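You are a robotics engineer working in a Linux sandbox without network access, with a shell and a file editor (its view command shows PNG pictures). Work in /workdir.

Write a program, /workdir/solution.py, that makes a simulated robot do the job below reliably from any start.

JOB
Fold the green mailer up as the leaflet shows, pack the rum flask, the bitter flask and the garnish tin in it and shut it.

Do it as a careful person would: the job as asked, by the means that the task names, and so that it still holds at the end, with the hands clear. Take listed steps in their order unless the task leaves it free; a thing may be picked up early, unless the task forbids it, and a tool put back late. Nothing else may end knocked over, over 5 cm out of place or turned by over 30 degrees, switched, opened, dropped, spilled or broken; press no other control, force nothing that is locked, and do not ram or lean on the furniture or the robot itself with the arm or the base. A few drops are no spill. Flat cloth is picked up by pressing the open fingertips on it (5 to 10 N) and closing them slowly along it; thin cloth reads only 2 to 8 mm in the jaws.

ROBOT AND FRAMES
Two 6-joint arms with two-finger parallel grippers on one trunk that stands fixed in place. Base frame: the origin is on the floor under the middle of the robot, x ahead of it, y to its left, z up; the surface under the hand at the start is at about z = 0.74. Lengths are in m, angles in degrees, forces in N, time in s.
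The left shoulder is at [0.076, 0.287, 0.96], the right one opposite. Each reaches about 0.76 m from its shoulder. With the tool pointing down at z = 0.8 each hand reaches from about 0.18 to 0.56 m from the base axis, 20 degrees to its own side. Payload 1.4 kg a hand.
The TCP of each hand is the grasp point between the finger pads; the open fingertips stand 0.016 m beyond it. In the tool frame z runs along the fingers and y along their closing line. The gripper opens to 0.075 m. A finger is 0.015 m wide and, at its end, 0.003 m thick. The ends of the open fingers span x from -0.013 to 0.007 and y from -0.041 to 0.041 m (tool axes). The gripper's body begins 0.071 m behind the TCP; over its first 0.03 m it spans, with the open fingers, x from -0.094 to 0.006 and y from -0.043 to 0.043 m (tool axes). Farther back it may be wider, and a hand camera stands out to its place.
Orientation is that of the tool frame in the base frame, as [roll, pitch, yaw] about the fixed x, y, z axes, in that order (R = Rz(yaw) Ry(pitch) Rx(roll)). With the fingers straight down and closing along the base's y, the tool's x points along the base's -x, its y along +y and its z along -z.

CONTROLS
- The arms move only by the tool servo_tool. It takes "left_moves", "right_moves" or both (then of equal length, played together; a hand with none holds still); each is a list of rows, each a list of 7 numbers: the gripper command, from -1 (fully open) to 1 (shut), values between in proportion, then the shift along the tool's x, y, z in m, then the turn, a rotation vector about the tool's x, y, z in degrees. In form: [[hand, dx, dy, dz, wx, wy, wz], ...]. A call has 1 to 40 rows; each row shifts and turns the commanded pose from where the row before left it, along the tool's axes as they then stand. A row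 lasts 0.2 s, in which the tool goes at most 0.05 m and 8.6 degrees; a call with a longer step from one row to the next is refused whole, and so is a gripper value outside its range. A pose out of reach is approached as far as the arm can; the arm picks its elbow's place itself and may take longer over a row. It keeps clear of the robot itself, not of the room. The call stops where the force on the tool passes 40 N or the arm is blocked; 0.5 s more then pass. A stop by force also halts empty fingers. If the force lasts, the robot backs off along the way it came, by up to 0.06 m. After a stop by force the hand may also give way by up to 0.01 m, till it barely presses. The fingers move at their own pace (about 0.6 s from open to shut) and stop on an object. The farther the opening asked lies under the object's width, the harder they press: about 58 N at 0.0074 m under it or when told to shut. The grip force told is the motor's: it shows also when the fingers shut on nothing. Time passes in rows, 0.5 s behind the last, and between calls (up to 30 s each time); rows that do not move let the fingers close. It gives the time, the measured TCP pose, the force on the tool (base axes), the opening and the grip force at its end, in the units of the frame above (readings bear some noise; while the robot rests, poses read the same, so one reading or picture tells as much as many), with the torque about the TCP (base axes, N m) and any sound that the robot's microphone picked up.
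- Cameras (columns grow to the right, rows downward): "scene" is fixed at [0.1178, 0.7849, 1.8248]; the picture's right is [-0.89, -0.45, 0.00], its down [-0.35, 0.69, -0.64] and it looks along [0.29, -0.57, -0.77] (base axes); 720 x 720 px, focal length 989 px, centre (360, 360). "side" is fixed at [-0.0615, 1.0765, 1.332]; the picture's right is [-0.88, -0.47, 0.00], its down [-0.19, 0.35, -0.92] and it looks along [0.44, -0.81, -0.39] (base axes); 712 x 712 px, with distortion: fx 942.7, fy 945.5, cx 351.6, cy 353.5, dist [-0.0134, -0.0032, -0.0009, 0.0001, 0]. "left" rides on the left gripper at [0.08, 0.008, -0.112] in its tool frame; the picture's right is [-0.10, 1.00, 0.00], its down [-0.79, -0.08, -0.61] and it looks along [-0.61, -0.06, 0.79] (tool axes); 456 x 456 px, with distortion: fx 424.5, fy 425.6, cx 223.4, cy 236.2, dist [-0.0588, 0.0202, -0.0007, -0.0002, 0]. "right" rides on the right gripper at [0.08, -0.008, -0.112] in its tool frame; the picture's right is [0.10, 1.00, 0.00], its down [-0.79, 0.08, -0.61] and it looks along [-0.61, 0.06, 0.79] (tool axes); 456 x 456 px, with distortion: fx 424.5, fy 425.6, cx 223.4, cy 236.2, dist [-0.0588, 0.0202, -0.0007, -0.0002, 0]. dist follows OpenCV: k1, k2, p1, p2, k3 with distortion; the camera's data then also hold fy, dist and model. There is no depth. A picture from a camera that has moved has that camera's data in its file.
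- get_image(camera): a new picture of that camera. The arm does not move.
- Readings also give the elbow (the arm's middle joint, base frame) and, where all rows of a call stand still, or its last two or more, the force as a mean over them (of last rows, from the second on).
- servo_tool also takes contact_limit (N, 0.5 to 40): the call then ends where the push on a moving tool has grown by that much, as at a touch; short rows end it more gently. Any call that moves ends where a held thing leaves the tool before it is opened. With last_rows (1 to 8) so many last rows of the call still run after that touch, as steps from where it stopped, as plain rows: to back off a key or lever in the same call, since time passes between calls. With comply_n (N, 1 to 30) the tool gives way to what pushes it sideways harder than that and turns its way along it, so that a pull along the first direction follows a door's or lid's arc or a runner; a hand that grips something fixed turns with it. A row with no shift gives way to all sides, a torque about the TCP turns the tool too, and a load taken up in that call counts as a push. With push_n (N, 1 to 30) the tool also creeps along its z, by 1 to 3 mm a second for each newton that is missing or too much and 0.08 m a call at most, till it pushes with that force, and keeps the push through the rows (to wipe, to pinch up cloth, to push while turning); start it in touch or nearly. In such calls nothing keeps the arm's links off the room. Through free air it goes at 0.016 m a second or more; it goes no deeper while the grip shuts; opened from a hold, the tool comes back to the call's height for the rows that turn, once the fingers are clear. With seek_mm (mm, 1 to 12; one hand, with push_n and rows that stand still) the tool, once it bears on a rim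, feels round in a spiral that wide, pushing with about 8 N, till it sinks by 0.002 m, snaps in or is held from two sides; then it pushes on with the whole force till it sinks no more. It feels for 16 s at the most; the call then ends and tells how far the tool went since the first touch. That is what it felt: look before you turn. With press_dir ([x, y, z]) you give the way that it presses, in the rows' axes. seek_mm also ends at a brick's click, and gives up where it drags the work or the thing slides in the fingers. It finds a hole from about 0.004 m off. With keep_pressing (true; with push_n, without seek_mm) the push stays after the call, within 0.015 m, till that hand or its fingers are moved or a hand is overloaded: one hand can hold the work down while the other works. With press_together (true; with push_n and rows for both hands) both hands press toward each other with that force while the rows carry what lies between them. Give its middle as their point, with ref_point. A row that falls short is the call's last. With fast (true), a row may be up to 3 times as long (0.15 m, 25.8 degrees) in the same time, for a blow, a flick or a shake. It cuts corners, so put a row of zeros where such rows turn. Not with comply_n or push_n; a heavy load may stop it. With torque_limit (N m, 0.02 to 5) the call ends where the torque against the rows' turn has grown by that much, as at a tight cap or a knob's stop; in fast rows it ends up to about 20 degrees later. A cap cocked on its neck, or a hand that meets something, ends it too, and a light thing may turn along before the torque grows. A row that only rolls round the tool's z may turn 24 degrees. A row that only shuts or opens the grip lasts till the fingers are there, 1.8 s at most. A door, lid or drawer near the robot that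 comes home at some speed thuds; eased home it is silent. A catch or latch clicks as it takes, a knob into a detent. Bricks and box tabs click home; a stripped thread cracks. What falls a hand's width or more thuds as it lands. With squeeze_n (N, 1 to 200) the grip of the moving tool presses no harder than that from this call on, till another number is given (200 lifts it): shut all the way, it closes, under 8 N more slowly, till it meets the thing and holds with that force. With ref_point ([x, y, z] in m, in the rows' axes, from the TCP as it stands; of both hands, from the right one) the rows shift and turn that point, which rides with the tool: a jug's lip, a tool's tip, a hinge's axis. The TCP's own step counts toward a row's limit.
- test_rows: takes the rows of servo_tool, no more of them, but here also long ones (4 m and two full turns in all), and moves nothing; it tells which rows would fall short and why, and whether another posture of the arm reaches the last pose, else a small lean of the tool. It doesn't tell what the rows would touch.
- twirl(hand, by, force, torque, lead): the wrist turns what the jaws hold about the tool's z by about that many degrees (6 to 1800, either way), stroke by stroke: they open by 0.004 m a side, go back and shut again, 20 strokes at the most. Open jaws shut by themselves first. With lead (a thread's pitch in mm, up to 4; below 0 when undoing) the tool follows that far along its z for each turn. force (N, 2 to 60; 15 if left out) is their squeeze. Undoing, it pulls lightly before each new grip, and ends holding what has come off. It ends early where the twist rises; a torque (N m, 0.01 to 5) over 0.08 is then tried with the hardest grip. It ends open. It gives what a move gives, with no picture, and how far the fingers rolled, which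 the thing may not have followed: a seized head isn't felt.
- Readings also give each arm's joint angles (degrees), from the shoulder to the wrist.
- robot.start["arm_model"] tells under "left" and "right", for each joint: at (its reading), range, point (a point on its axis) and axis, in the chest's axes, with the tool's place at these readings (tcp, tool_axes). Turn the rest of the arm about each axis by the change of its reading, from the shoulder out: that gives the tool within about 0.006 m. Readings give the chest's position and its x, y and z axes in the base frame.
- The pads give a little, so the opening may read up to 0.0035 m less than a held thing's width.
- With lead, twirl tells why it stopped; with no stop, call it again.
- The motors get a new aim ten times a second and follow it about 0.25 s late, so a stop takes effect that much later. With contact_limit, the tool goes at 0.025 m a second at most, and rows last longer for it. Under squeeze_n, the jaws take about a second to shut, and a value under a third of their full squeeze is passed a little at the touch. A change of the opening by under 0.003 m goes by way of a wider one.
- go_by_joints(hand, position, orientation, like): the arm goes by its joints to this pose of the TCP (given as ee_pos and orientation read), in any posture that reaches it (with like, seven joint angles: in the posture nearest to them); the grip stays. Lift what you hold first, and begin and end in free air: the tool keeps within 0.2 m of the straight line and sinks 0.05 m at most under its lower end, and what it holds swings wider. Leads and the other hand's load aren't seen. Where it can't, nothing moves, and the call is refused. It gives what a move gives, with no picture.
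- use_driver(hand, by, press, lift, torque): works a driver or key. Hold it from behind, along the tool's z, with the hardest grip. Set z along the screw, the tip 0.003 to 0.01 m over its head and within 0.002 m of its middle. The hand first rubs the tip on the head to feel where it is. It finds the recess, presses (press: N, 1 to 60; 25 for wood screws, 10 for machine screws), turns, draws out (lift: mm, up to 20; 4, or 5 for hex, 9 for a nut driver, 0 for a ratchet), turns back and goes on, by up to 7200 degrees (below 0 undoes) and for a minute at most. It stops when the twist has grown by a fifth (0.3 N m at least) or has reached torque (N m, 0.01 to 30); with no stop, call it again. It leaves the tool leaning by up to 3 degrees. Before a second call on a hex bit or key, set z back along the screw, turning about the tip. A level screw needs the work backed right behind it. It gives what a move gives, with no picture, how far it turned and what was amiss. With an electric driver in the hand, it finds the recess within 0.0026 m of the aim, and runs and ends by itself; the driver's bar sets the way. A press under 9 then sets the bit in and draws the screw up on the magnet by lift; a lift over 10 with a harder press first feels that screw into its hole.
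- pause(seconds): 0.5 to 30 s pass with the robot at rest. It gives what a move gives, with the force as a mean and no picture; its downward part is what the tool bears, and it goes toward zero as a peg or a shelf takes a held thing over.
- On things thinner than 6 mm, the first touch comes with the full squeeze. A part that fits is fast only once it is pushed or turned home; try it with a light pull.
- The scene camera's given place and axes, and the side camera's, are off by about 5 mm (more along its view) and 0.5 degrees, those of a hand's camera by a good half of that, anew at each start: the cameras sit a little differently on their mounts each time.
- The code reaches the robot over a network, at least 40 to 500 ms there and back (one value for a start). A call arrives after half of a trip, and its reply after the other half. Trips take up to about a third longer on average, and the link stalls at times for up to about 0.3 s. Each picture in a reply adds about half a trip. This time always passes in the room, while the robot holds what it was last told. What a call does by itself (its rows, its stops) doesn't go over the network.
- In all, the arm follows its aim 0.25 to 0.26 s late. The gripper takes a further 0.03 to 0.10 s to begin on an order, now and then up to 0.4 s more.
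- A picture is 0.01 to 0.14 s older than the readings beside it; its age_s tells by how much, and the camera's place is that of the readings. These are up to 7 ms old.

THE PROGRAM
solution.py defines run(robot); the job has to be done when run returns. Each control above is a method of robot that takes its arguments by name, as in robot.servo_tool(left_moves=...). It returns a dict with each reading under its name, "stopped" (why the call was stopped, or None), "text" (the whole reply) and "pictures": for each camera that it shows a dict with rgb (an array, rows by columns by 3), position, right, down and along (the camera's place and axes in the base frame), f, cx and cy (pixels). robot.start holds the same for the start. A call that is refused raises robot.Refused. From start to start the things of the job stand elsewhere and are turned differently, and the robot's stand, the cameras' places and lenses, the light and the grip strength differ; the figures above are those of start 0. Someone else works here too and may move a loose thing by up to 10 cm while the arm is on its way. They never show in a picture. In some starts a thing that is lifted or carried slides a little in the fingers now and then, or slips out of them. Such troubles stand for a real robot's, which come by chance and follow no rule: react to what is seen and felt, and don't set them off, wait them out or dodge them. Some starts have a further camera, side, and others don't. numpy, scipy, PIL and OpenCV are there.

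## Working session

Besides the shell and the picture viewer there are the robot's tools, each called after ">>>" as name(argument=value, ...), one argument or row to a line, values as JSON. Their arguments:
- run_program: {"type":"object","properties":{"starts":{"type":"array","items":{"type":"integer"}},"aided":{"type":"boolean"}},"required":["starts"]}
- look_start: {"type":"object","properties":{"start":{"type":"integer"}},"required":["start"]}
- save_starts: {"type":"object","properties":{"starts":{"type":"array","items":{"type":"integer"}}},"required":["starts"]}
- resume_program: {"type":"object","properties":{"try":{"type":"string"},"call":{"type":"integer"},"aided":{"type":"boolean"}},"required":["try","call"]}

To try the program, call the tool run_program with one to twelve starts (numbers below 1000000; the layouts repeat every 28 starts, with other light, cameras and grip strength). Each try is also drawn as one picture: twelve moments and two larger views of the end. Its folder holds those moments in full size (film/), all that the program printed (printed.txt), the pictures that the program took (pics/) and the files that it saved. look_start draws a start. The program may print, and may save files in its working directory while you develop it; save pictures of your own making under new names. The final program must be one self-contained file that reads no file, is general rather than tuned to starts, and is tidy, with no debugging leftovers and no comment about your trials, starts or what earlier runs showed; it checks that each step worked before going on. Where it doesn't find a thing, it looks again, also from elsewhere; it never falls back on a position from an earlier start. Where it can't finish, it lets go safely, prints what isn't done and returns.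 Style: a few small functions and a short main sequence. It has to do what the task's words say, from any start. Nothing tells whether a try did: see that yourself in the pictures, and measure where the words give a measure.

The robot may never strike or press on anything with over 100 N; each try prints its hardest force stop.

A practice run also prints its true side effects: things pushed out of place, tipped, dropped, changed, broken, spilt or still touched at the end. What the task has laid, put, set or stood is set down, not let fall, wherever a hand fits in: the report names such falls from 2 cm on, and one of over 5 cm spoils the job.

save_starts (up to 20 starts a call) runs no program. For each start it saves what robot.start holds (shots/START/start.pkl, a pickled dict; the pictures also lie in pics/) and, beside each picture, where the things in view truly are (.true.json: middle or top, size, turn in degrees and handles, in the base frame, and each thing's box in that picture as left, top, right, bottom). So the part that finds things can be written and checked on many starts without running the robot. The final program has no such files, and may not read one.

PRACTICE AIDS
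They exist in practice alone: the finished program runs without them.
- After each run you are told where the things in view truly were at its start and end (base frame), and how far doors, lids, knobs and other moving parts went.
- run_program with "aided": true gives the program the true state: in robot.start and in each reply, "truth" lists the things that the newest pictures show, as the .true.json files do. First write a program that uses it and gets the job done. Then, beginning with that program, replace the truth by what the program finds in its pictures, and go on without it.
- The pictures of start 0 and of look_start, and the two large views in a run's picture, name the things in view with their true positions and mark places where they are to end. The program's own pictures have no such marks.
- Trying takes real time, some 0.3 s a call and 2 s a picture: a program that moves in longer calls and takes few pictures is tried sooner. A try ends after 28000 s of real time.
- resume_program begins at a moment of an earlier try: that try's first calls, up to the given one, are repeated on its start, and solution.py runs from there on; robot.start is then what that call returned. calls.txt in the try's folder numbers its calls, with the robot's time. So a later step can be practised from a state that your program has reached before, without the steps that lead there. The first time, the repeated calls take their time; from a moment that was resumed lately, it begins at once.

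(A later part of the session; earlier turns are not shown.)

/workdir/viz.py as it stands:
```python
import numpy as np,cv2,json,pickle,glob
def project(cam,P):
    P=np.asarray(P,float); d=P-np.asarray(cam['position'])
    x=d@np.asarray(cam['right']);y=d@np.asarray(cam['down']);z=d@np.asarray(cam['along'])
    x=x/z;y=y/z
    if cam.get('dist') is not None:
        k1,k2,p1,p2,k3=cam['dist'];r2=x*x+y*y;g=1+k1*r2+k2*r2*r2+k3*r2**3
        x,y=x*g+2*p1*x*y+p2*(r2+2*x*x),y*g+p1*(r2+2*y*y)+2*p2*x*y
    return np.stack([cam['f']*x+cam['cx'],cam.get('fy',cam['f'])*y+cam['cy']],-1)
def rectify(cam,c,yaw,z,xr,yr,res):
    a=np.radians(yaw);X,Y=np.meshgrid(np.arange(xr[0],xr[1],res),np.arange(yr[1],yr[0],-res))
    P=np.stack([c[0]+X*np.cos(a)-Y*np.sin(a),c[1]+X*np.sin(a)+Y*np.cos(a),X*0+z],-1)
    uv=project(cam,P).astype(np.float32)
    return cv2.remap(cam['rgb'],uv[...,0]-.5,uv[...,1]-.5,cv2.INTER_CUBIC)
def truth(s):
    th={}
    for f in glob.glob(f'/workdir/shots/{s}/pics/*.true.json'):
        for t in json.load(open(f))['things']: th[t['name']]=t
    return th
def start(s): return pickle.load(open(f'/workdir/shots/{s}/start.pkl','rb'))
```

```bash
cd /workdir; for s in 26 27; do echo == $s; cut -c1-170 runs/060_start$s/log.txt; done
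```

```text
== 26
moved [0.  0.  0.  0.1 0.  0. ] 0.99 430 [12, 12]
adjust [-0.92 -4.31 -2.92 -0.17 -1.11 -1.62] [ 0.79  0.63 -0.36  0.08  0.73 -0.6  -0.11  0.02 -0.03  2.37  5.22 -1.95] [-0.58  0.23  0.3   0.82 -0.6  -0.67  0.17  0.02  0
world [ 0.   0.  -0.6 -3.6  1.7  0. ] 143.7
#57  l[-406 -210 194]e[0 1 -1]F[-1 2 0]w75.2 
(8.410135352447782, 9.410135352447782, 0, -35, np.float64(-10.0))
#58 ratchet:16 l[-43 -88 64]e[-8 0 4]F[0 2 -1]w75.2 
#59 ratchet:16 l[-35 -88 61]e[0 0 1]F[0 0 1]w75.2 
  look ratchet:16 v3 n637 sh0.98 err[0.7 0.9 -0.1]
#63 ratchet:17 l[-35 -88 10]e[0 0 1]F[-1 -1 3]w75.2 
#64 ratchet:17 l[-34 -88 3]e[1 -1 4]F[-3 -3 10]w74.8 
#65 ratchet:18 l[-38 -93 0]e[-3 -6 -1]F[-2 2 25]w74.3 
#66 ratchet:19 l[-37 -89 1]e[-2 -4 0]F[-2 -3 26]w66.4 box[-1 -3 1|0 0 0] 
#67 ratchet:21 l[-38 -79 20]e[-3 -2 -2]F[1 -4 20]w61.7 fr=40 box[-1 -3 0|0 0 0] 
#68 ratchet:22 l[-37 -87 24]e[-2 -9 4]F[0 3 13]w74.4 fr=15 box[-1 -3 0|0 0 0] 
#69 ratchet:23 l[-33 -88 23]e[2 -1 2]F[0 2 -2]w75.0 box[-1 -3 0|0 0 0] 
  look ratchet:23 v3 n578 sh0.98 err[0.1 0.8 0.0] fr:7>14(1)/15
#73 ratchet:17 l[-34 -88 10]e[1 -1 2]F[0 4 -2]w75.0 
#74 ratchet:17 l[-33 -88 3]e[2 -1 4]F[-2 -3 10]w75.0 
#75 ratchet:18 l[-37 -93 0]e[-2 -6 -1]F[-3 4 27]w74.6 
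#76 ratchet:19 l[-33 -88 4]e[2 -3 3]F[-1 -2 7]w67.5 stopped in row 4 (left hand): the force on the tool passed its limit at 40 N (the readings are from after the stop); t
== 27
moved [0.  0.  0.3 0.7 1.  0. ] 0.97 86 [10, 12]
adjust [ -1.75 -11.24  12.89  -0.29  -1.21   1.82] [ 1.22  0.17  0.62 -3.46  0.83  2.05  0.22  0.06 -0.01  0.21 -3.36 -2.22] [-2.26  0.6   0.8   0.25 -1.64  1.19 -0.09 -0
world [ 0.   0.  -1.5  4.   2.5  0. ] 121.6
#55  l[410 -11 196]e[0 0 2]F[-1 3 -1]w74.9 
(8.0, 10.261478604278931, 0, 35, np.float64(20.0))
#56 ratchet:16 l[35 -88 62]e[0 0 2]F[5 6 1]w74.9 
  look ratchet:16 v3 n442 sh0.98 err[-0.1 -1.3 0.0]
#60 ratchet:17 l[35 -88 10]e[0 0 2]F[8 7 0]w74.9 
#61 ratchet:17 l[35 -88 3]e[0 0 4]F[3 3 6]w74.9 
#62 ratchet:18 l[38 -88 -1]e[3 -1 -2]F[0 4 23]w74.6 
#63 ratchet:19 l[37 -84 -3]e[2 1 -4]F[2 -1 26]w68.1 
#64 ratchet:21 l[36 -76 16]e[1 2 -7]F[1 -2 20]w56.8 fr=14 
#65 ratchet:22 l[34 -86 23]e[-1 -7 3]F[2 0 11]w74.3 
#66 ratchet:23 l[34 -86 23]e[-1 1 2]F[3 3 1]w75.1 
  look ratchet:23 v3 n405 sh0.98 err[0.1 -0.3 -0.1] fr:7>14(1)/14
#70 ratchet:17 l[34 -88 10]e[-1 -1 2]F[5 6 2]w75.1 
#71 ratchet:17 l[34 -87 3]e[-1 0 4]F[1 0 6]w75.1 
#72 ratchet:18 l[38 -89 -1]e[3 -1 -2]F[0 4 25]w74.8 
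#73 ratchet:19 l[37 -84 -3]e[2 1 -4]F[1 -1 26]w66.4 
#74 ratchet:21 l[38 -75 16]e[3 2 -6]F[2 -2 20]w58.9 fr=53 
#75 ratchet:22 l[35 -85 24]e[0 -7 4]F[0 -1 13]w74.4 fr=24 
#76 ratchet:23 l[36 -87 22]e[1 0 1]F[3 4 0]w75.2 
  look ratchet:23 v3 n402 sh0.97 err[0.2 -0.3 0.0] fr:21>24(1)/24
#80 zipper:32 l[36 -88 8]e[1 0 2]F[0 0 0]w66.1 
#81 zipper:33 l[36 -87 7]e[1 0 1]F[-2 -3 1]w54.9 
#82 zipper:34 l[35 -86 25]e[0 3 -1]F[-4 -6 9]w23.0 fr=47 
#83 zipper:34 l[36 -75 36]e[1 1 -3]F[-3 -4 8]w12.3 fr=66 
#84 zipper:34 l[36 -56 40]e[1 1 -5]F[-6 -6 4]w2.7 fr=89 
#85 zipper:35 l[36 -49 47]e[1 9 3]F[3 4 4]w2.2 fr=86 box[-1 14 0|0 0 1] 
#86 zipper:37 l[35 -48 47]e[0 9 3]F[-2 -1 4]w2.2 box[-1 14 0|0 0 1] 
  look zipper:37 v3 n351 sh0.95 err[0.6 -2.6 0.1] fr:88>83(0)/86
```

```bash
cd /workdir; for s in 7 13; do echo == $s; cut -c1-130 runs/060_start$s/log.txt | grep -v "ratchet:1[67] l"; done
```

```text
== 7
moved [ 0.   0.  -0.  -0.2 -0.   0. ] 1.0 226 [11, 12]
adjust [-0.17 -2.79 19.73  0.06 -0.63 -1.81] [ 0.22  0.02  0.18 -1.51 -1.45  5.63 -0.46  0.41  0.13  2.08 -1.15 -2.08] [-0.92 -0.3
world [ 0.   0.  -0.7  1.8 -3.5  0. ] 128.8
#56  l[-262 -33 194]e[1 0 0]F[2 -3 -3]w74.8 
(10.0, 24.675333661534424, 180, 35, np.float64(-0.0))
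  look ratchet:16 v3 n585 sh0.98 err[0.1 0.6 -0.2]
#63 ratchet:18 l[34 -92 0]e[-1 -4 -1]F[1 7 21]w74.6 
#64 ratchet:19 l[35 -88 0]e[0 -4 -1]F[3 -1 22]w67.3 
#65 ratchet:21 l[36 -71 15]e[1 7 -7]F[2 1 9]w46.7 fr=11 
#66 ratchet:22 l[36 -83 23]e[1 -5 2]F[2 3 10]w74.4 
#67 ratchet:23 l[35 -87 21]e[0 0 -1]F[1 2 -2]w74.6 
  look ratchet:23 v3 n539 sh0.97 err[-0.2 -0.3 -0.3] fr:7>11(1)/11
#73 ratchet:18 l[34 -91 0]e[-1 -4 -1]F[-1 8 21]w74.1 
#74 ratchet:19 l[35 -88 1]e[0 -3 0]F[1 -5 23]w63.6 
#75 ratchet:21 l[34 -77 19]e[-1 -1 -2]F[-1 -7 11]w57.8 fr=49 
#76 ratchet:22 l[36 -85 23]e[1 -8 4]F[2 3 7]w74.2 fr=20 
#77 ratchet:23 l[35 -87 22]e[0 0 0]F[2 3 -2]w74.8 
  look ratchet:23 v3 n527 sh0.98 err[0.0 -0.1 -0.2] fr:18>21(1)/20
#81 zipper:32 l[35 -86 4]e[0 0 1]F[0 -3 1]w72.7 
#82 zipper:33 l[35 -85 4]e[0 0 1]F[1 1 0]w61.0 
#83 zipper:34 l[35 -86 5]e[0 5 -20]F[0 0 6]w53.1 fr=22 stopped in row 3 (left hand): the force on the tool passed its limit at 40 
== 13
moved [ 0.   0.  -0.   0.1 -0.   0. ] 0.99 378 [12, 12]
adjust [ 1.91 -2.13 24.9  -0.04 -0.59 -0.9 ] [-1.33 -0.03  0.1   4.75  1.67 -0.56  0.17 -0.06 -0.09  2.43  0.29  3.85] [ 1.89  0.2
world [  0.    0.    1.9 -10.3  -0.7   0. ] 115.2
#56  l[-8 317 194]e[-1 0 0]F[-2 1 0]w75.0 
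(9.0, 15.502451877322283, 180, -35, np.float64(-10.0))
  look ratchet:16 v3 n615 sh0.98 err[0.7 -1.7 0.1]
#63 ratchet:18 l[-37 -88 0]e[-2 0 -1]F[3 2 24]w74.2 
#64 ratchet:19 l[-36 -84 -1]e[-1 1 -2]F[0 0 24]w70.7 
#65 ratchet:21 l[-39 -71 15]e[-4 8 -8]F[-1 3 27]w57.6 fr=12 
#66 ratchet:22 l[-37 -81 23]e[-2 -2 2]F[-1 5 20]w74.3 
#67 ratchet:23 l[-36 -89 21]e[-1 -2 -1]F[-2 4 0]w74.8 
  look ratchet:23 v3 n540 sh0.98 err[0.8 -1.3 0.0] fr:7>12(1)/12
#73 ratchet:18 l[-37 -89 0]e[-2 -1 -1]F[0 6 24]w74.5 
#74 ratchet:19 l[-36 -85 -2]e[-1 0 -3]F[0 2 25]w68.4 
#75 ratchet:21 l[-37 -74 16]e[-2 4 -6]F[-2 0 23]w57.9 fr=50 
#76 ratchet:22 l[-36 -87 24]e[-1 -8 3]F[-2 3 14]w74.2 fr=18 
#77 ratchet:23 l[-36 -89 21]e[-1 -2 -1]F[-4 7 1]w75.2 
  look ratchet:23 v3 n540 sh0.98 err[0.4 -1.3 0.0] fr:19>18(1)/18
#81 zipper:32 l[-36 -88 6]e[-1 -1 2]F[-3 6 4]w71.8 
#82 zipper:33 l[-36 -87 6]e[-1 -1 2]F[-4 7 4]w61.1 
#83 zipper:34 l[-34 -92 25]e[1 1 -1]F[3 -5 11]w23.0 fr=41 box[0 3 0|0 0 0] 
#84 zipper:34 l[-34 -79 40]e[1 -1 -2]F[2 -5 11]w11.5 fr=62 box[0 3 0|0 0 0] 
#85 zipper:34 l[-35 -57 46]e[0 0 -2]F[2 -5 10]w3.5 fr=87 box[0 3 0|0 0 0] 
#86 zipper:35 l[-36 -56 48]e[-1 1 -1]F[3 -3 3]w2.8 fr=88 box[0 3 0|0 0 0] 
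#87 zipper:37 l[-35 -56 48]e[0 1 -1]F[2 -2 2]w2.8 box[0 3 0|0 0 0] 
  look zipper:37 v3 n613 sh0.98 err[1.1 0.2 0.0] fr:88>88(1)/89
```

```bash
cd /workdir; python3 dev/far.py | grep -v "r:[a-z,]*rplain b:[a-z,]*rplain g:[a-z,]*rplain"; python3 - <<'E'
import viz
for s in (0,10,19,21,22,27,1,13,15,18):
    t=viz.truth(s);print(s,*[(n[0],t[n]['centre'][:2],t[n]['yaw']) for n in('rum flask','bitter flask','garnish tin')])
E
```

```text
0 r:ltilt,rplain b:lwide,rplain g:rwide,hook[35] need110 ang84
8 r:rtilt b:rplain g:lwide,rplain
9 r:ltilt,rplain b:lwide,rplain g:lwide,rtilt
10 r:rwide,hook[30] need80 ang83 b:rplain g:rplain
15 r:lplain,rtilt b:lplain,rplain g:lplain,rplain
17 r:rtilt b:rplain g:ltilt,rplain
19 r:hook[65] need170 ang73 b:rwide,hook[35] need70 ang67 g:lwide,rplain
21 r:rwide,hook[30] need80 ang81 b:rplain g:lwide,rplain
22 r:rwide,hook[30] need80 ang79 b:rplain g:ltilt,rplain
23 r:lplain,rplain b:lplain,rplain g:ltilt,rtilt
27 r:rwide,hook[40] need100 ang70 b:rtilt g:rplain
0 ('r', [0.498, -0.172], 4.0) ('b', [0.59, -0.165], 0.0) ('g', [0.682, -0.159], 7.0)
10 ('r', [0.667, -0.275], -171.0) ('b', [0.576, -0.289], -175.0) ('g', [0.485, -0.303], -168.0)
19 ('r', [0.752, -0.112], 179.0) ('b', [0.66, -0.11], 175.0) ('g', [0.568, -0.108], -178.0)
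21 ('r', [0.67, -0.257], 176.0) ('b', [0.578, -0.251], 172.0) ('g', [0.486, -0.245], 179.0)
22 ('r', [0.667, -0.187], 180.0) ('b', [0.575, -0.186], 176.0) ('g', [0.483, -0.186], -177.0)
27 ('r', [0.693, -0.122], -145.0) ('b', [0.618, -0.175], -149.0) ('g', [0.543, -0.228], -142.0)
1 ('r', [0.405, -0.092], -15.0) ('b', [0.494, -0.116], -19.0) ('g', [0.583, -0.141], -12.0)
13 ('r', [0.515, -0.189], 81.0) ('b', [0.529, -0.098], 77.0) ('g', [0.543, -0.007], 84.0)
15 ('r', [0.569, -0.016], -128.0) ('b', [0.512, -0.088], -132.0) ('g', [0.455, -0.16], -125.0)
18 ('r', [0.484, -0.063], -79.0) ('b', [0.501, -0.154], -83.0) ('g', [0.518, -0.244], -76.0)
```

```bash
cd /workdir; ls; ls dev dev_aided; wc -l dev/*.py; cat dev/kin.py dev/model.py
```

```text
dev
dev_aided
mont.py
pics
runs
shots
solution.py
start0
viz.py
dev:
__pycache__
aid.py
arm0.py
arm1.py
cal0.py
cal1.py
cal2.py
cal3.py
cal4.py
cal5.py
cal6.py
chk.py
col.py
core.py
des.py
des2.py
dry.py
exp.py
eyes.py
far.py
fit0.py
goods.py
kin.py
lay.py
lay2.py
model.py
probe.py
rp.py
shape.py
srch.py
steps.py
steps_old.py
t.py
t2.py
t3.py
vision.py
vt.py

dev_aided:
__pycache__
aid.py
arm0.py
arm1.py
cal0.py
cal1.py
chk.py
core.py
dry.py
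fit0.py
kin.py
lay.py
model.py
probe.py
shape.py
srch.py
steps.py
steps_old.py
t.py
t2.py
t3.py
    91 dev/aid.py
    54 dev/arm0.py
    36 dev/arm1.py
    26 dev/cal0.py
    33 dev/cal1.py
    19 dev/cal2.py
    40 dev/cal3.py
    29 dev/cal4.py
    24 dev/cal5.py
    18 dev/cal6.py
    45 dev/chk.py
    20 dev/col.py
   145 dev/core.py
    41 dev/des.py
    11 dev/des2.py
    46 dev/dry.py
    37 dev/exp.py
   131 dev/eyes.py
    20 dev/far.py
    52 dev/fit0.py
    53 dev/goods.py
   114 dev/kin.py
    10 dev/lay.py
    18 dev/lay2.py
    39 dev/model.py
    15 dev/probe.py
    17 dev/rp.py
    25 dev/shape.py
    56 dev/srch.py
   386 dev/steps.py
   130 dev/steps_old.py
    18 dev/t.py
     9 dev/t2.py
    18 dev/t3.py
   129 dev/vision.py
    24 dev/vt.py
  1979 total
import cv2
import numpy as np
from numpy.linalg import inv, norm
from scipy.spatial.transform import Rotation

SIDE = {"left": 1.0, "right": -1.0}
LOW = np.array([-148, -88, 2, -88, 2, -118.0])
HIGH = np.array([173, 118, 175, 88, 178, 118.0])


def unit(v):
    v = np.asarray(v, float)
    return v / np.linalg.norm(v)


def rot(axis, deg):
    return cv2.Rodrigues(unit(axis) * np.radians(deg))[0]


def frame(p=(0, 0, 0), R=None):
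    T = np.eye(4)
    T[:3, 3] = p
    if R is not None:
        T[:3, :3] = R
    return T


def apply(T, P):
    return np.asarray(P, float) @ T[:3, :3].T + T[:3, 3]


def axes(z, x):
    z = unit(z)
    x = unit(np.asarray(x, float) - z * np.dot(z, x))
    return np.column_stack([x, np.cross(z, x), z])


def nudge(x):
    """A small motion from a turn (degrees) and a shift (mm)."""
    return frame(x[3:6] / 1000, cv2.Rodrigues(np.radians(x[:3]))[0])


def turn_of(R):
    return np.degrees(cv2.Rodrigues(np.ascontiguousarray(R))[0].ravel())


X, Y, Z = np.eye(3)


def joints(hand, T):
    """Joint angles (degrees) that put the hand at pose T; the elbow is overstretched where it is too far."""
    s = SIDE[hand]
    R = T[:3, :3]
    w = T[:3, 3] - R @ [0.044, 0, 0.1663] - [0.06, 0.3 * s, 0.96]
    q1 = np.arctan2(w[1], w[0])
    R = rot(Z, -np.degrees(q1)) @ R
    z = R[:, 2]
    q5 = np.arcsin(np.clip(z[1], -1, 1))
    pitch = np.arctan2(-z[0], -z[2])
    r = np.hypot(w[0], w[1]) - 0.02 + 0.074 * np.sin(pitch)
    h = w[2] + 0.074 * np.cos(pitch)
    a, b, d = 0.264, np.hypot(0.245, 0.06), np.hypot(r, h)
    over, d = max(0.0, d - a - b + 1e-6), np.clip(d, 0.05, a + b - 1e-6)
    q2 = np.arctan2(r, h) - np.arccos((a * a + d * d - b * b) / (2 * a * d))
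    q3 = np.pi - np.arccos((a * a + b * b - d * d) / (2 * a * b)) + np.arctan2(0.06, 0.245) - 10 * over
    q4 = pitch - q2 - q3 + np.pi
    M = (rot(Y, np.degrees(pitch)) @ rot(X, np.degrees(q5))).T @ R
    q6 = np.arctan2(-M[1, 0], -M[0, 0])
    q = np.degrees([-s * q1, q2, q3, q4, s * q5, s * q6])
    q[4] += 90
    return q


def margin(hand, T):
    """Degrees left to the nearest joint limit at pose T (negative: out of reach)."""
    q = joints(hand, T)
    return float(min((q - LOW).min(), (HIGH - q).min(), (q[2] - 20) / 2))


def chain(hand, q):
    """Frames of the six joints and of the TCP at joint angles q."""
    s = SIDE[hand]
    steps = [((0.06, 0.3 * s, 0.96), Z, -s * q[0]), ((0.02, 0, 0), Y, q[1]), ((0, 0, 0.264), Y, q[2] - 90),
             ((0.245, 0, 0.06), Y, q[3] - 90), ((0, 0, -0.074), X, s * (q[4] - 90)), ((0, 0, 0), Z, s * q[5])]
    T, out = np.eye(4), []
    for p, a, deg in steps:
        T = T @ frame(p, rot(a, deg))
        out.append(T)
    return out + [T @ frame((-0.044, 0, -0.1663), np.diag([-1.0, 1, -1]))]


def forward(hand, q):
    return chain(hand, q)[-1]


def jacobian(hand, q, point):
    """How a point of the hand (base frame) moves and turns with each joint, per radian."""
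    s = SIDE[hand]
    columns = []
    for F, axis in zip(chain(hand, q), (-s * Z, Y, Y, Y, s * X, s * Z)):
        a = F[:3, :3] @ axis
        columns.append(np.r_[np.cross(a, point - F[:3, 3]), a])
    return np.array(columns).T


def flex(hand, q):
    """Degrees by which the hand's weight bends each joint beyond its reading."""
    return jacobian(hand, q, apply(chain(hand, q)[5], (0, 0, -0.038)))[2] * [0, -1.0, -0.8, -7.7, -13.4, 0]


def gap(A, B):
    """The turn (degrees) and shift (mm) from frame A to frame B, in A's axes."""
    D = inv(A) @ B
    return np.r_[turn_of(D[:3, :3]), D[:3, 3] * 1000]
import numpy as np
from kin import *
TABLE, CARD = 0.74, 2.8


def make_panels():
    """name: (parent, point on the crease, outward direction, outline), in mm on the flat blank."""
    both = lambda half: half + [(-x, y) for x, y in half[::-1]]
    panels = {"base": (None, None, None, both([(98.2, -56.5), (98.2, 56.5)])),
              "front": ("base", (0, -56.5), -Y, both([(3, -109), (8, -112), (11, -119.4), (95, -119.4), (95, -56.5)])),
              "back": ("base", (0, 56.5), Y, both([(95, 56.5), (95, 119.5)])),
              "lid": ("back", (0, 119.5), Y, both([(87.2, 119.5), (87.2, 229.2)])),
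              "flap": ("lid", (0, 229.2), Y,
                       both([(82.6, 229.2), (82.6, 265), (80, 274), (76.5, 279.4), (70.5, 283.6), (62, 285.8)]))}
    ear = [(95, 59.3), (147.8, 62.5), (147.8, 101.8), (123, 115.7), (95, 117.3)]
    wing = [(87.2, 122), (100.5, 125.1), (110.5, 130.9), (120.5, 139.6), (130.5, 151.6), (141.4, 168.5),
            (141.4, 203.8), (87.2, 222.8)]
    strip = lambda a, b, c, d: [(a, -c), (b, -d), (b, d), (a, c)]
    for s, side in ((-1, "left "), (1, "right ")):
        for name, parent, x, outline in (("front ear", "front", 95, [(a, -b) for a, b in ear]),
                                         ("back ear", "back", 95, ear), ("wing", "lid", 87.2, wing),
                                         ("outer", "base", 98.2, strip(98.2, 161.3, 57.7, 57.7)),
                                         ("top", side + "outer", 161.3, strip(161.3, 168, 53.9, 53.9)),
                                         ("inner", side + "top", 168, strip(168, 229.6, 53.8, 50.8))):
            panels[side + name] = (parent, (s * x, 0), s * X, [(s * a, b) for a, b in outline])
    return panels


PANELS = make_panels()


def panel_frames(folds):
    """For each panel, the motion (mm) from its place on the flat blank to its place at these fold angles."""
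    frames = {"base": frame((0, 0, CARD / 2))}
    for name, (parent, point, out, _) in PANELS.items():
        if parent:
            R, p = rot(np.cross(out, Z), folds.get(name, 0.0)), np.array([*point, 0])
            frames[name] = frames[parent] @ frame(p - R @ p, R)
    return frames
```

```bash
cd /workdir; cat dev/core.py dev/eyes.py
```

```text
from collections import namedtuple
from itertools import product
import numpy as np
from model import *
TIP = np.array([0.002, 0, 0.016])
OTHER = {"left": "right", "right": "left"}
FINGER = np.array([(x, y, z) for z, xs, ys in ((18, (-7, 8), (-1, 6)), (-46, (-91, 8), (-1, 23)), (-66, (-91, 8), (-1, 23)))
                   for x in xs for y in ys])
HAND_PARTS = [((-96, 9), (-62, 62), (-62, -80)), ((-78, -10), (-34, 34), (-75, -200)), ((-14, 100), (-24, 24), (-102, -138))]
LINKS = {1: ((-45, 45), (-50, 50), (-40, 300)), 2: ((-45, 285), (-50, 50), (-40, 100)), 3: ((-35, 95), (-42, 42), (-110, 35))}


def hand_parts(T, width):
    """The corners of convex pieces that enclose a hand at T."""
    pieces = [(FINGER + Y * width / 2) * (1, s, 1) for s in (1, -1)] + [list(product(*box)) for box in HAND_PARTS]
    return [apply(T, np.array(corners) / 1000) for corners in pieces]


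def arm_parts(hand, T, width):
    links = chain(hand, joints(hand, T))
    return hand_parts(T, width) + [apply(links[i], np.array(list(product(*box))) / 1000) for i, box in LINKS.items()]


def lowest(T):
    return np.vstack(hand_parts(T, 40))[:, 2].min()


def attitude(right, back, camera):
    """A hand that points down with its camera toward that bearing, then leans to the box's right and back."""
    return rot(X, -back) @ rot(Y, right) @ rot(Z, camera) @ np.diag([1.0, -1, -1])


Spot = namedtuple("Spot", "pose width load", defaults=(np.zeros(6),))
STIFFNESS = np.array([260, 320, 260, 23, 14, 12.0])


def hand_at(B, tip, angles, width=0.0, finger=None, push=(0, 0, 0)):
    """The hand with its fingertips, or the one toward `finger`, at tip (mm, box frame B), pushing so many N."""
    R = attitude(*angles)
    side = 0 if finger is None else np.sign(R[:, 1] @ finger)
    arm = R @ (TIP + Y * side * width / 2000)
    load = np.r_[B[:3, :3] @ push, B[:3, :3] @ np.cross(arm, push)]
    return Spot(B @ frame(np.asarray(tip) / 1000 - arm, R), width, load)


def on_panel(name, folds, x, y, under=0.0):
    """Where the flat blank's point (x, y) lies at these folds; `under` mm off the middle, to its underside."""
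    return apply(panel_frames(folds)[name], (x, y, -under))


def eased(hand, T, slack=2.0):
    """Pose T, tilted about the fingertips by as little as it takes to bring it within the arm's reach."""
    tip = apply(T, TIP)
    turns = [frame(tip, rot(k * a, 1.5)) @ frame(-tip) for a in (X, Y, Z) for k in (1, -1)]
    for _ in range(25):
        if margin(hand, T) >= slack:
            break
        T = max((turn @ T for turn in turns), key=lambda U: margin(hand, U))
    return T


class Trouble(Exception):
    """A step cannot be done."""


class Bump(Trouble):
    """A move ended early: the hand met something or lost what it held."""


class Arms:
    """Both arms: keeps the commanded poses and corrects them by the measured errors of the trunk and the joints."""

    def __init__(self, robot):
        self.robot, self.last, self.clicks = robot, robot.start, 0
        self.trunk, self.offsets = np.eye(4), {h: np.zeros(6) for h in SIDE}
        self.aim = {h: self.reading(h) for h in SIDE}
        self.spot = {h: Spot(self.aim[h], 0) for h in SIDE}
        self.grip = {h: min(75.0, self.width(h)) if self.last[h + "_finger_force"] < 5 else 0.0 for h in SIDE}

    def reading(self, hand):
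        R = Rotation.from_euler("xyz", self.last[hand + "_orientation"], degrees=True).as_matrix()
        return frame(self.last[hand + "_ee_pos"], R)

    def width(self, hand):
        return self.last[hand + "_gripper_width"] * 1000

    def to_aim(self, hand, T, load=np.zeros(6)):
        T = eased(hand, inv(self.trunk) @ T)
        if margin(hand, T) < 0:
            raise Trouble("the %s arm cannot reach %s" % (hand, T[:3, 3].round(2)))
        q = joints(hand, T)
        give = np.degrees(jacobian(hand, q, T[:3, 3]).T @ load / STIFFNESS)
        return eased(hand, forward(hand, q - self.offsets[hand] - flex(hand, q) + give), 0.5)

    def from_aim(self, hand, T):
        q = joints(hand, T)
        return self.trunk @ forward(hand, q + self.offsets[hand] + flex(hand, q))

    def pose(self, hand):
        return self.from_aim(hand, self.reading(hand))

    def tip(self, hand, B):
        return apply(np.linalg.inv(B) @ self.pose(hand), TIP) * 1000

    def move(self, paths, step=30, turn=8.0, settle=0, **options):
        """Plays paths {hand: [(pose, opening), ...]} together, at most step mm and turn degrees a row."""
        rows = {h: [] for h in paths}
        for stage in zip(*paths.values()):
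            goals = {h: (self.to_aim(h, s.pose, s.load), s.width) for h, s in zip(paths, stage)}
            self.spot.update(zip(paths, stage))
            steps = {h: (T[:3, 3] - self.aim[h][:3, 3], turn_of(self.aim[h][:3, :3].T @ T[:3, :3]))
                     for h, (T, _) in goals.items()}
            n = 1 + int(max(max(np.linalg.norm(d) * 1000 / step, np.linalg.norm(w) / turn) for d, w in steps.values()))
            for h, (d, w) in steps.items():
                R, (T, width) = self.aim[h][:3, :3], goals[h]
                for opening in np.linspace(self.grip[h], width, n + 1)[1:]:
                    rows[h].append([float(v) for v in (np.clip(1 - opening / 37.5, -1, 1), *(R.T @ d / n), *(w / n))])
                    R = R @ Rotation.from_rotvec(w / n, degrees=True).as_matrix()
                self.aim[h], self.grip[h] = T, width
        for h in rows:
            rows[h] += [[rows[h][-1][0]] + [0.0] * 6] * settle
        for i in range(0, len(rows[h]), 40):
            self.last = self.robot.servo_tool(**{h + "_moves": rows[h][i:i + 40] for h in rows}, **options)
            self.clicks += self.last["text"].count("click")
            if self.last["stopped"] or "short by" in self.last["text"]:
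                miss = max(norm(gap(self.aim[h], self.reading(h))[3:]) for h in rows)
                self.aim.update({h: self.reading(h) for h in (SIDE if self.last["stopped"] else rows)})
                if self.last["stopped"] or miss > 10:
                    raise Bump(self.last["stopped"] or "an arm fell short of its aim")

    def go(self, hand, *spots, **options):
        self.move({hand: spots}, **options)

    def travel(self, hand, goal, **options):
        """Goes through free air to the goal by the joints, but without dipping on the way."""
        ends = [self.from_aim(hand, T) for T in (self.aim[hand], self.to_aim(hand, goal.pose))]
        a, b = [joints(hand, inv(self.trunk) @ T) for T in ends]
        shares = np.linspace(0, 1, 2 + int(abs(b - a).max() / 5))[1:-1]
        poses = [self.trunk @ forward(hand, a + (b - a) * t) for t in shares]
        floors = np.interp(shares, (0, 1), [lowest(T) for T in ends])
        way = [Spot(frame(Z * max(0, floor - lowest(T))) @ T, goal.width) for T, floor in zip(poses, floors)]
        self.go(hand, *way, goal, step=48, turn=8.4, **options)

    def jaws(self, hand, width, rows=3, **options):
        self.go(hand, self.spot[hand]._replace(width=width), settle=rows, **options)
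from goods import *

FLAT = dict.fromkeys(PANELS, 0.0)
WIDE, NARROW = (40, 40, 30, 20, 12, 8, 5, 3, 3, 3), (16, 12, 8, 5, 3, 3)
ROOM = {"left": ((0.16, -0.14, 0.795), (0.62, 0.58, 2)), "right": ((0.16, -0.39, 0.795), (0.62, 0.31, 2))}
JOINT_PLAY = np.array([0.08, 0.07, 0.05, 0.15, 0.15, 0.15])


class Bench(Arms):
    """The arms, their cameras, and what is known of the mailer: its place B and its fold angles."""

    def __init__(self, robot):
        super().__init__(robot)
        pictures = robot.start["pictures"]
        self.told_mount = {h: inv(self.reading(h)) @ camera_pose(pictures[h]) for h in SIDE}
        self.mount, self.scene = dict(self.told_mount), camera_pose(pictures["scene"])
        self.lens = {h: make_view(pictures[h], self.mount[h], hand_parts(np.eye(4), 75), None) for h in SIDE}
        self.B, self.folds = frame((0.45, 0.1, TABLE)), dict(FLAT)

    def view(self, camera, noise):
        picture = self.robot.get_image(camera=camera)["pictures"][camera]
        hands, pose = {h: self.pose(h) for h in SIDE}, self.scene
        if camera in SIDE:
            hands[camera] = self.from_aim(camera, camera_pose(picture) @ inv(self.told_mount[camera]))
            pose = hands[camera] @ self.mount[camera]
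        return make_view(picture, pose, [p for h in SIDE for p in arm_parts(h, hands[h], self.width(h))], noise)

    def in_sight(self, hand, T, outline):
        """How many points of the mailer's silhouette the hand's camera would see from pose T."""
        lens = self.lens[hand]
        return len(edge_gaps(lens, project(lens.K, T @ lens.pose, outline), 3)[0])

    def look(self, *loose):
        """Measures anew where the mailer lies and how far the folds named stand up."""
        outline = rims(self.B, self.folds)[0]
        views = [self.view("scene", (0.1, 1.5))] + [self.view(h, (0.5, 2) if self.spot[h].load.any() else (0.2, 1))
                                                    for h in SIDE if self.in_sight(h, self.pose(h), outline) > 25]
        slack = {"place": 8, "yaw": 3, **{name: 12 if name in loose else 1.5 for name in self.folds if name != "base"}}
        seen = fit(views, self.B, self.folds, slack, NARROW)
        if seen.share < 0.6:
            tries = [fit(views, B, self.folds, slack, WIDE) for B in (self.B, search(views[0], self.B, self.folds, 40))]
            seen = max(seen, *tries, key=lambda f: f.share)
        self.seen = seen  #D
        self.B = seen.B
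        self.folds.update({name: seen.folds[name] for name in loose})


def park(A, hand):
    """Takes the hand aside, from where its camera watches the middle of the table."""
    place, bearing = {"left": ((0.27, 0.5, 0.95), -55), "right": ((0.3, -0.27, 0.95), 70)}[hand]
    A.travel(hand, Spot(frame(place, rot(Z, bearing) @ attitude(-15, 0, 180)), 75))


def viewpoints(A, hand, B, count=12):
    """Poses in postures as unlike as can be, from which that hand's camera sees much of the blank's outline."""
    away = unit([*(B[:2, 3] - (0.06, 0.3 * SIDE[hand])), 0])
    outline, poses = rims(B, FLAT)[0], []
    for *angles, height, short in product(range(-45, 46, 15), range(-40, 31, 14), range(-190, 11, 50), (0.1, 0.2), (0, 0.12)):
        R = rot(Z, np.degrees(np.arctan2(-away[0], away[1]))) @ attitude(*angles)
        sight, eye = R @ (-0.5, 0, 0.87), R @ (0.08, 0, -0.112)
        T = frame(apply(B, 0.05 * Y) - short * away - eye + sight * (height + eye[2]) / sight[2], R)
        if sight[2] < -0.6 and margin(hand, T) > 6:
            corners, (low, high) = np.vstack(hand_parts(T, 75)), ROOM[hand]
            if ((low < corners) & (corners < high)).all() and A.in_sight(hand, T, outline) > 110:
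                poses.append(T)
    qs = np.array([joints(hand, T) for T in poses]).reshape(-1, 6)
    apart, chosen = norm((qs[:, None] - qs) * (2, 2, 2, 1, 1, 0.5), axis=2), [0][:len(poses)]
    while len(chosen) < min(count, len(poses)):
        chosen.append(apart[chosen].min(0).argmax())
    return [poses[i] for i in sorted(chosen, key=lambda i: qs[i, 5])]


def find_blank(A):
    """Finds the flat blank in the scene picture, clearing the view with the left arm if need be."""
    for aside in (None, (0.25, 0.55, 0.9), (0.25, 0.05, 1.0)):
        if aside:
            A.travel("left", Spot(frame(aside, axes(-Z, -X)), 75))
        view = A.view("scene", (0.5, 5))
        seen = fit([view], search(view, A.B, FLAT, 180), FLAT, {"place": 30, "yaw": 5}, WIDE)
        if seen.share > 0.85 and seen.count > 200:
            return seen
    raise Trouble("the flat mailer is not in view")


def survey(A, hand, B):
    """Looks at the blank from many sides; gives the joint readings, where the camera truly was, and the weights."""
    shots = []
    for T in viewpoints(A, hand, B):
        A.travel(hand, Spot(T, 75), settle=3)
        view = A.view(hand, (9, 30))
        seen = fit([view], B, FLAT, {"place": 0.01, "yaw": 0.01}, WIDE)
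        q, eye = joints(hand, view.pose @ inv(A.mount[hand])), seen.poses[0]
        if seen.share > 0.85 and seen.count > 60:
            J = jacobian(hand, q, eye[:3, 3]) * JOINT_PLAY
            J = np.vstack([eye[:3, :3].T @ J[3:], eye[:3, :3].T @ np.radians(J[:3]) * 1000])
            weights = np.linalg.cholesky(inv(inv(seen.information) / 4 + J @ J.T)).T
            shots.append((hand, q, inv(B) @ eye, weights))
    park(A, hand)
    return shots


def adjust(A, B, shots):
    """Fits the blank's place, the trunk's lean, the joints' offsets and the cameras' mounts to the shots."""
    def errors(x):
        A.B = B @ nudge(np.r_[0, 0, x[:3], 0])
        A.trunk = frame(0.96 * Z) @ nudge(np.r_[x[3:5], 0, 0, 0, x[5]]) @ frame(-0.96 * Z)
        for h, y in zip(SIDE, x[6:].reshape(2, 12)):
            A.offsets[h], A.mount[h] = y[:6], A.told_mount[h] @ nudge(y[6:])
        misses = [weights @ gap(A.B @ eye, A.trunk @ forward(h, q + A.offsets[h]) @ A.mount[h]) for h, q, eye, weights in shots]
        return np.r_[np.ravel(misses), x / np.r_[4, 25, 25, 1.5, 1.5, 5, np.tile([3] * 6 + [0.4] * 3 + [4] * 3, 2)]]
    x = least_squares(errors, least_squares(errors, np.zeros(30), max_nfev=8).x, loss="soft_l1", f_scale=2, max_nfev=8).x
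    print('adjust', x[:6].round(2), x[6:18].round(2), x[18:].round(2), 'rms', errors(x).std().round(2))  #D
    return np.median(abs(errors(x)))


def calibrate(A):
    """Measures the arms' and the cameras' errors against the flat blank, which must lie still meanwhile."""
    start = A.pose("right")
    A.go("right", Spot(frame(Y * max(0, -0.35 - start[1, 3])) @ start, 75), step=48)
    park(A, "right")
    for _ in range(3):
        before = find_blank(A)
        shots = [survey(A, h, before.B) for h in SIDE]
        view = A.view("scene", (0.02, 0.2))._replace(pose=before.poses[0])
        after = fit([view], before.B, FLAT, {"place": 30, "yaw": 5}, WIDE)
        print('moved', gap(before.B, after.B).round(1), round(after.share, 2), after.count, [len(s) for s in shots])  #D
        if after.share > 0.8 and norm(gap(before.B, after.B) * (4, 4, 4, 1, 1, 1)) < 4 and min(map(len, shots)) >= 5:
            if adjust(A, before.B, sum(shots, [])) < 1.5:
                A.scene = A.B @ inv(before.B) @ before.poses[0]
                return
    raise Trouble("the cameras could not be matched with the arms")
```

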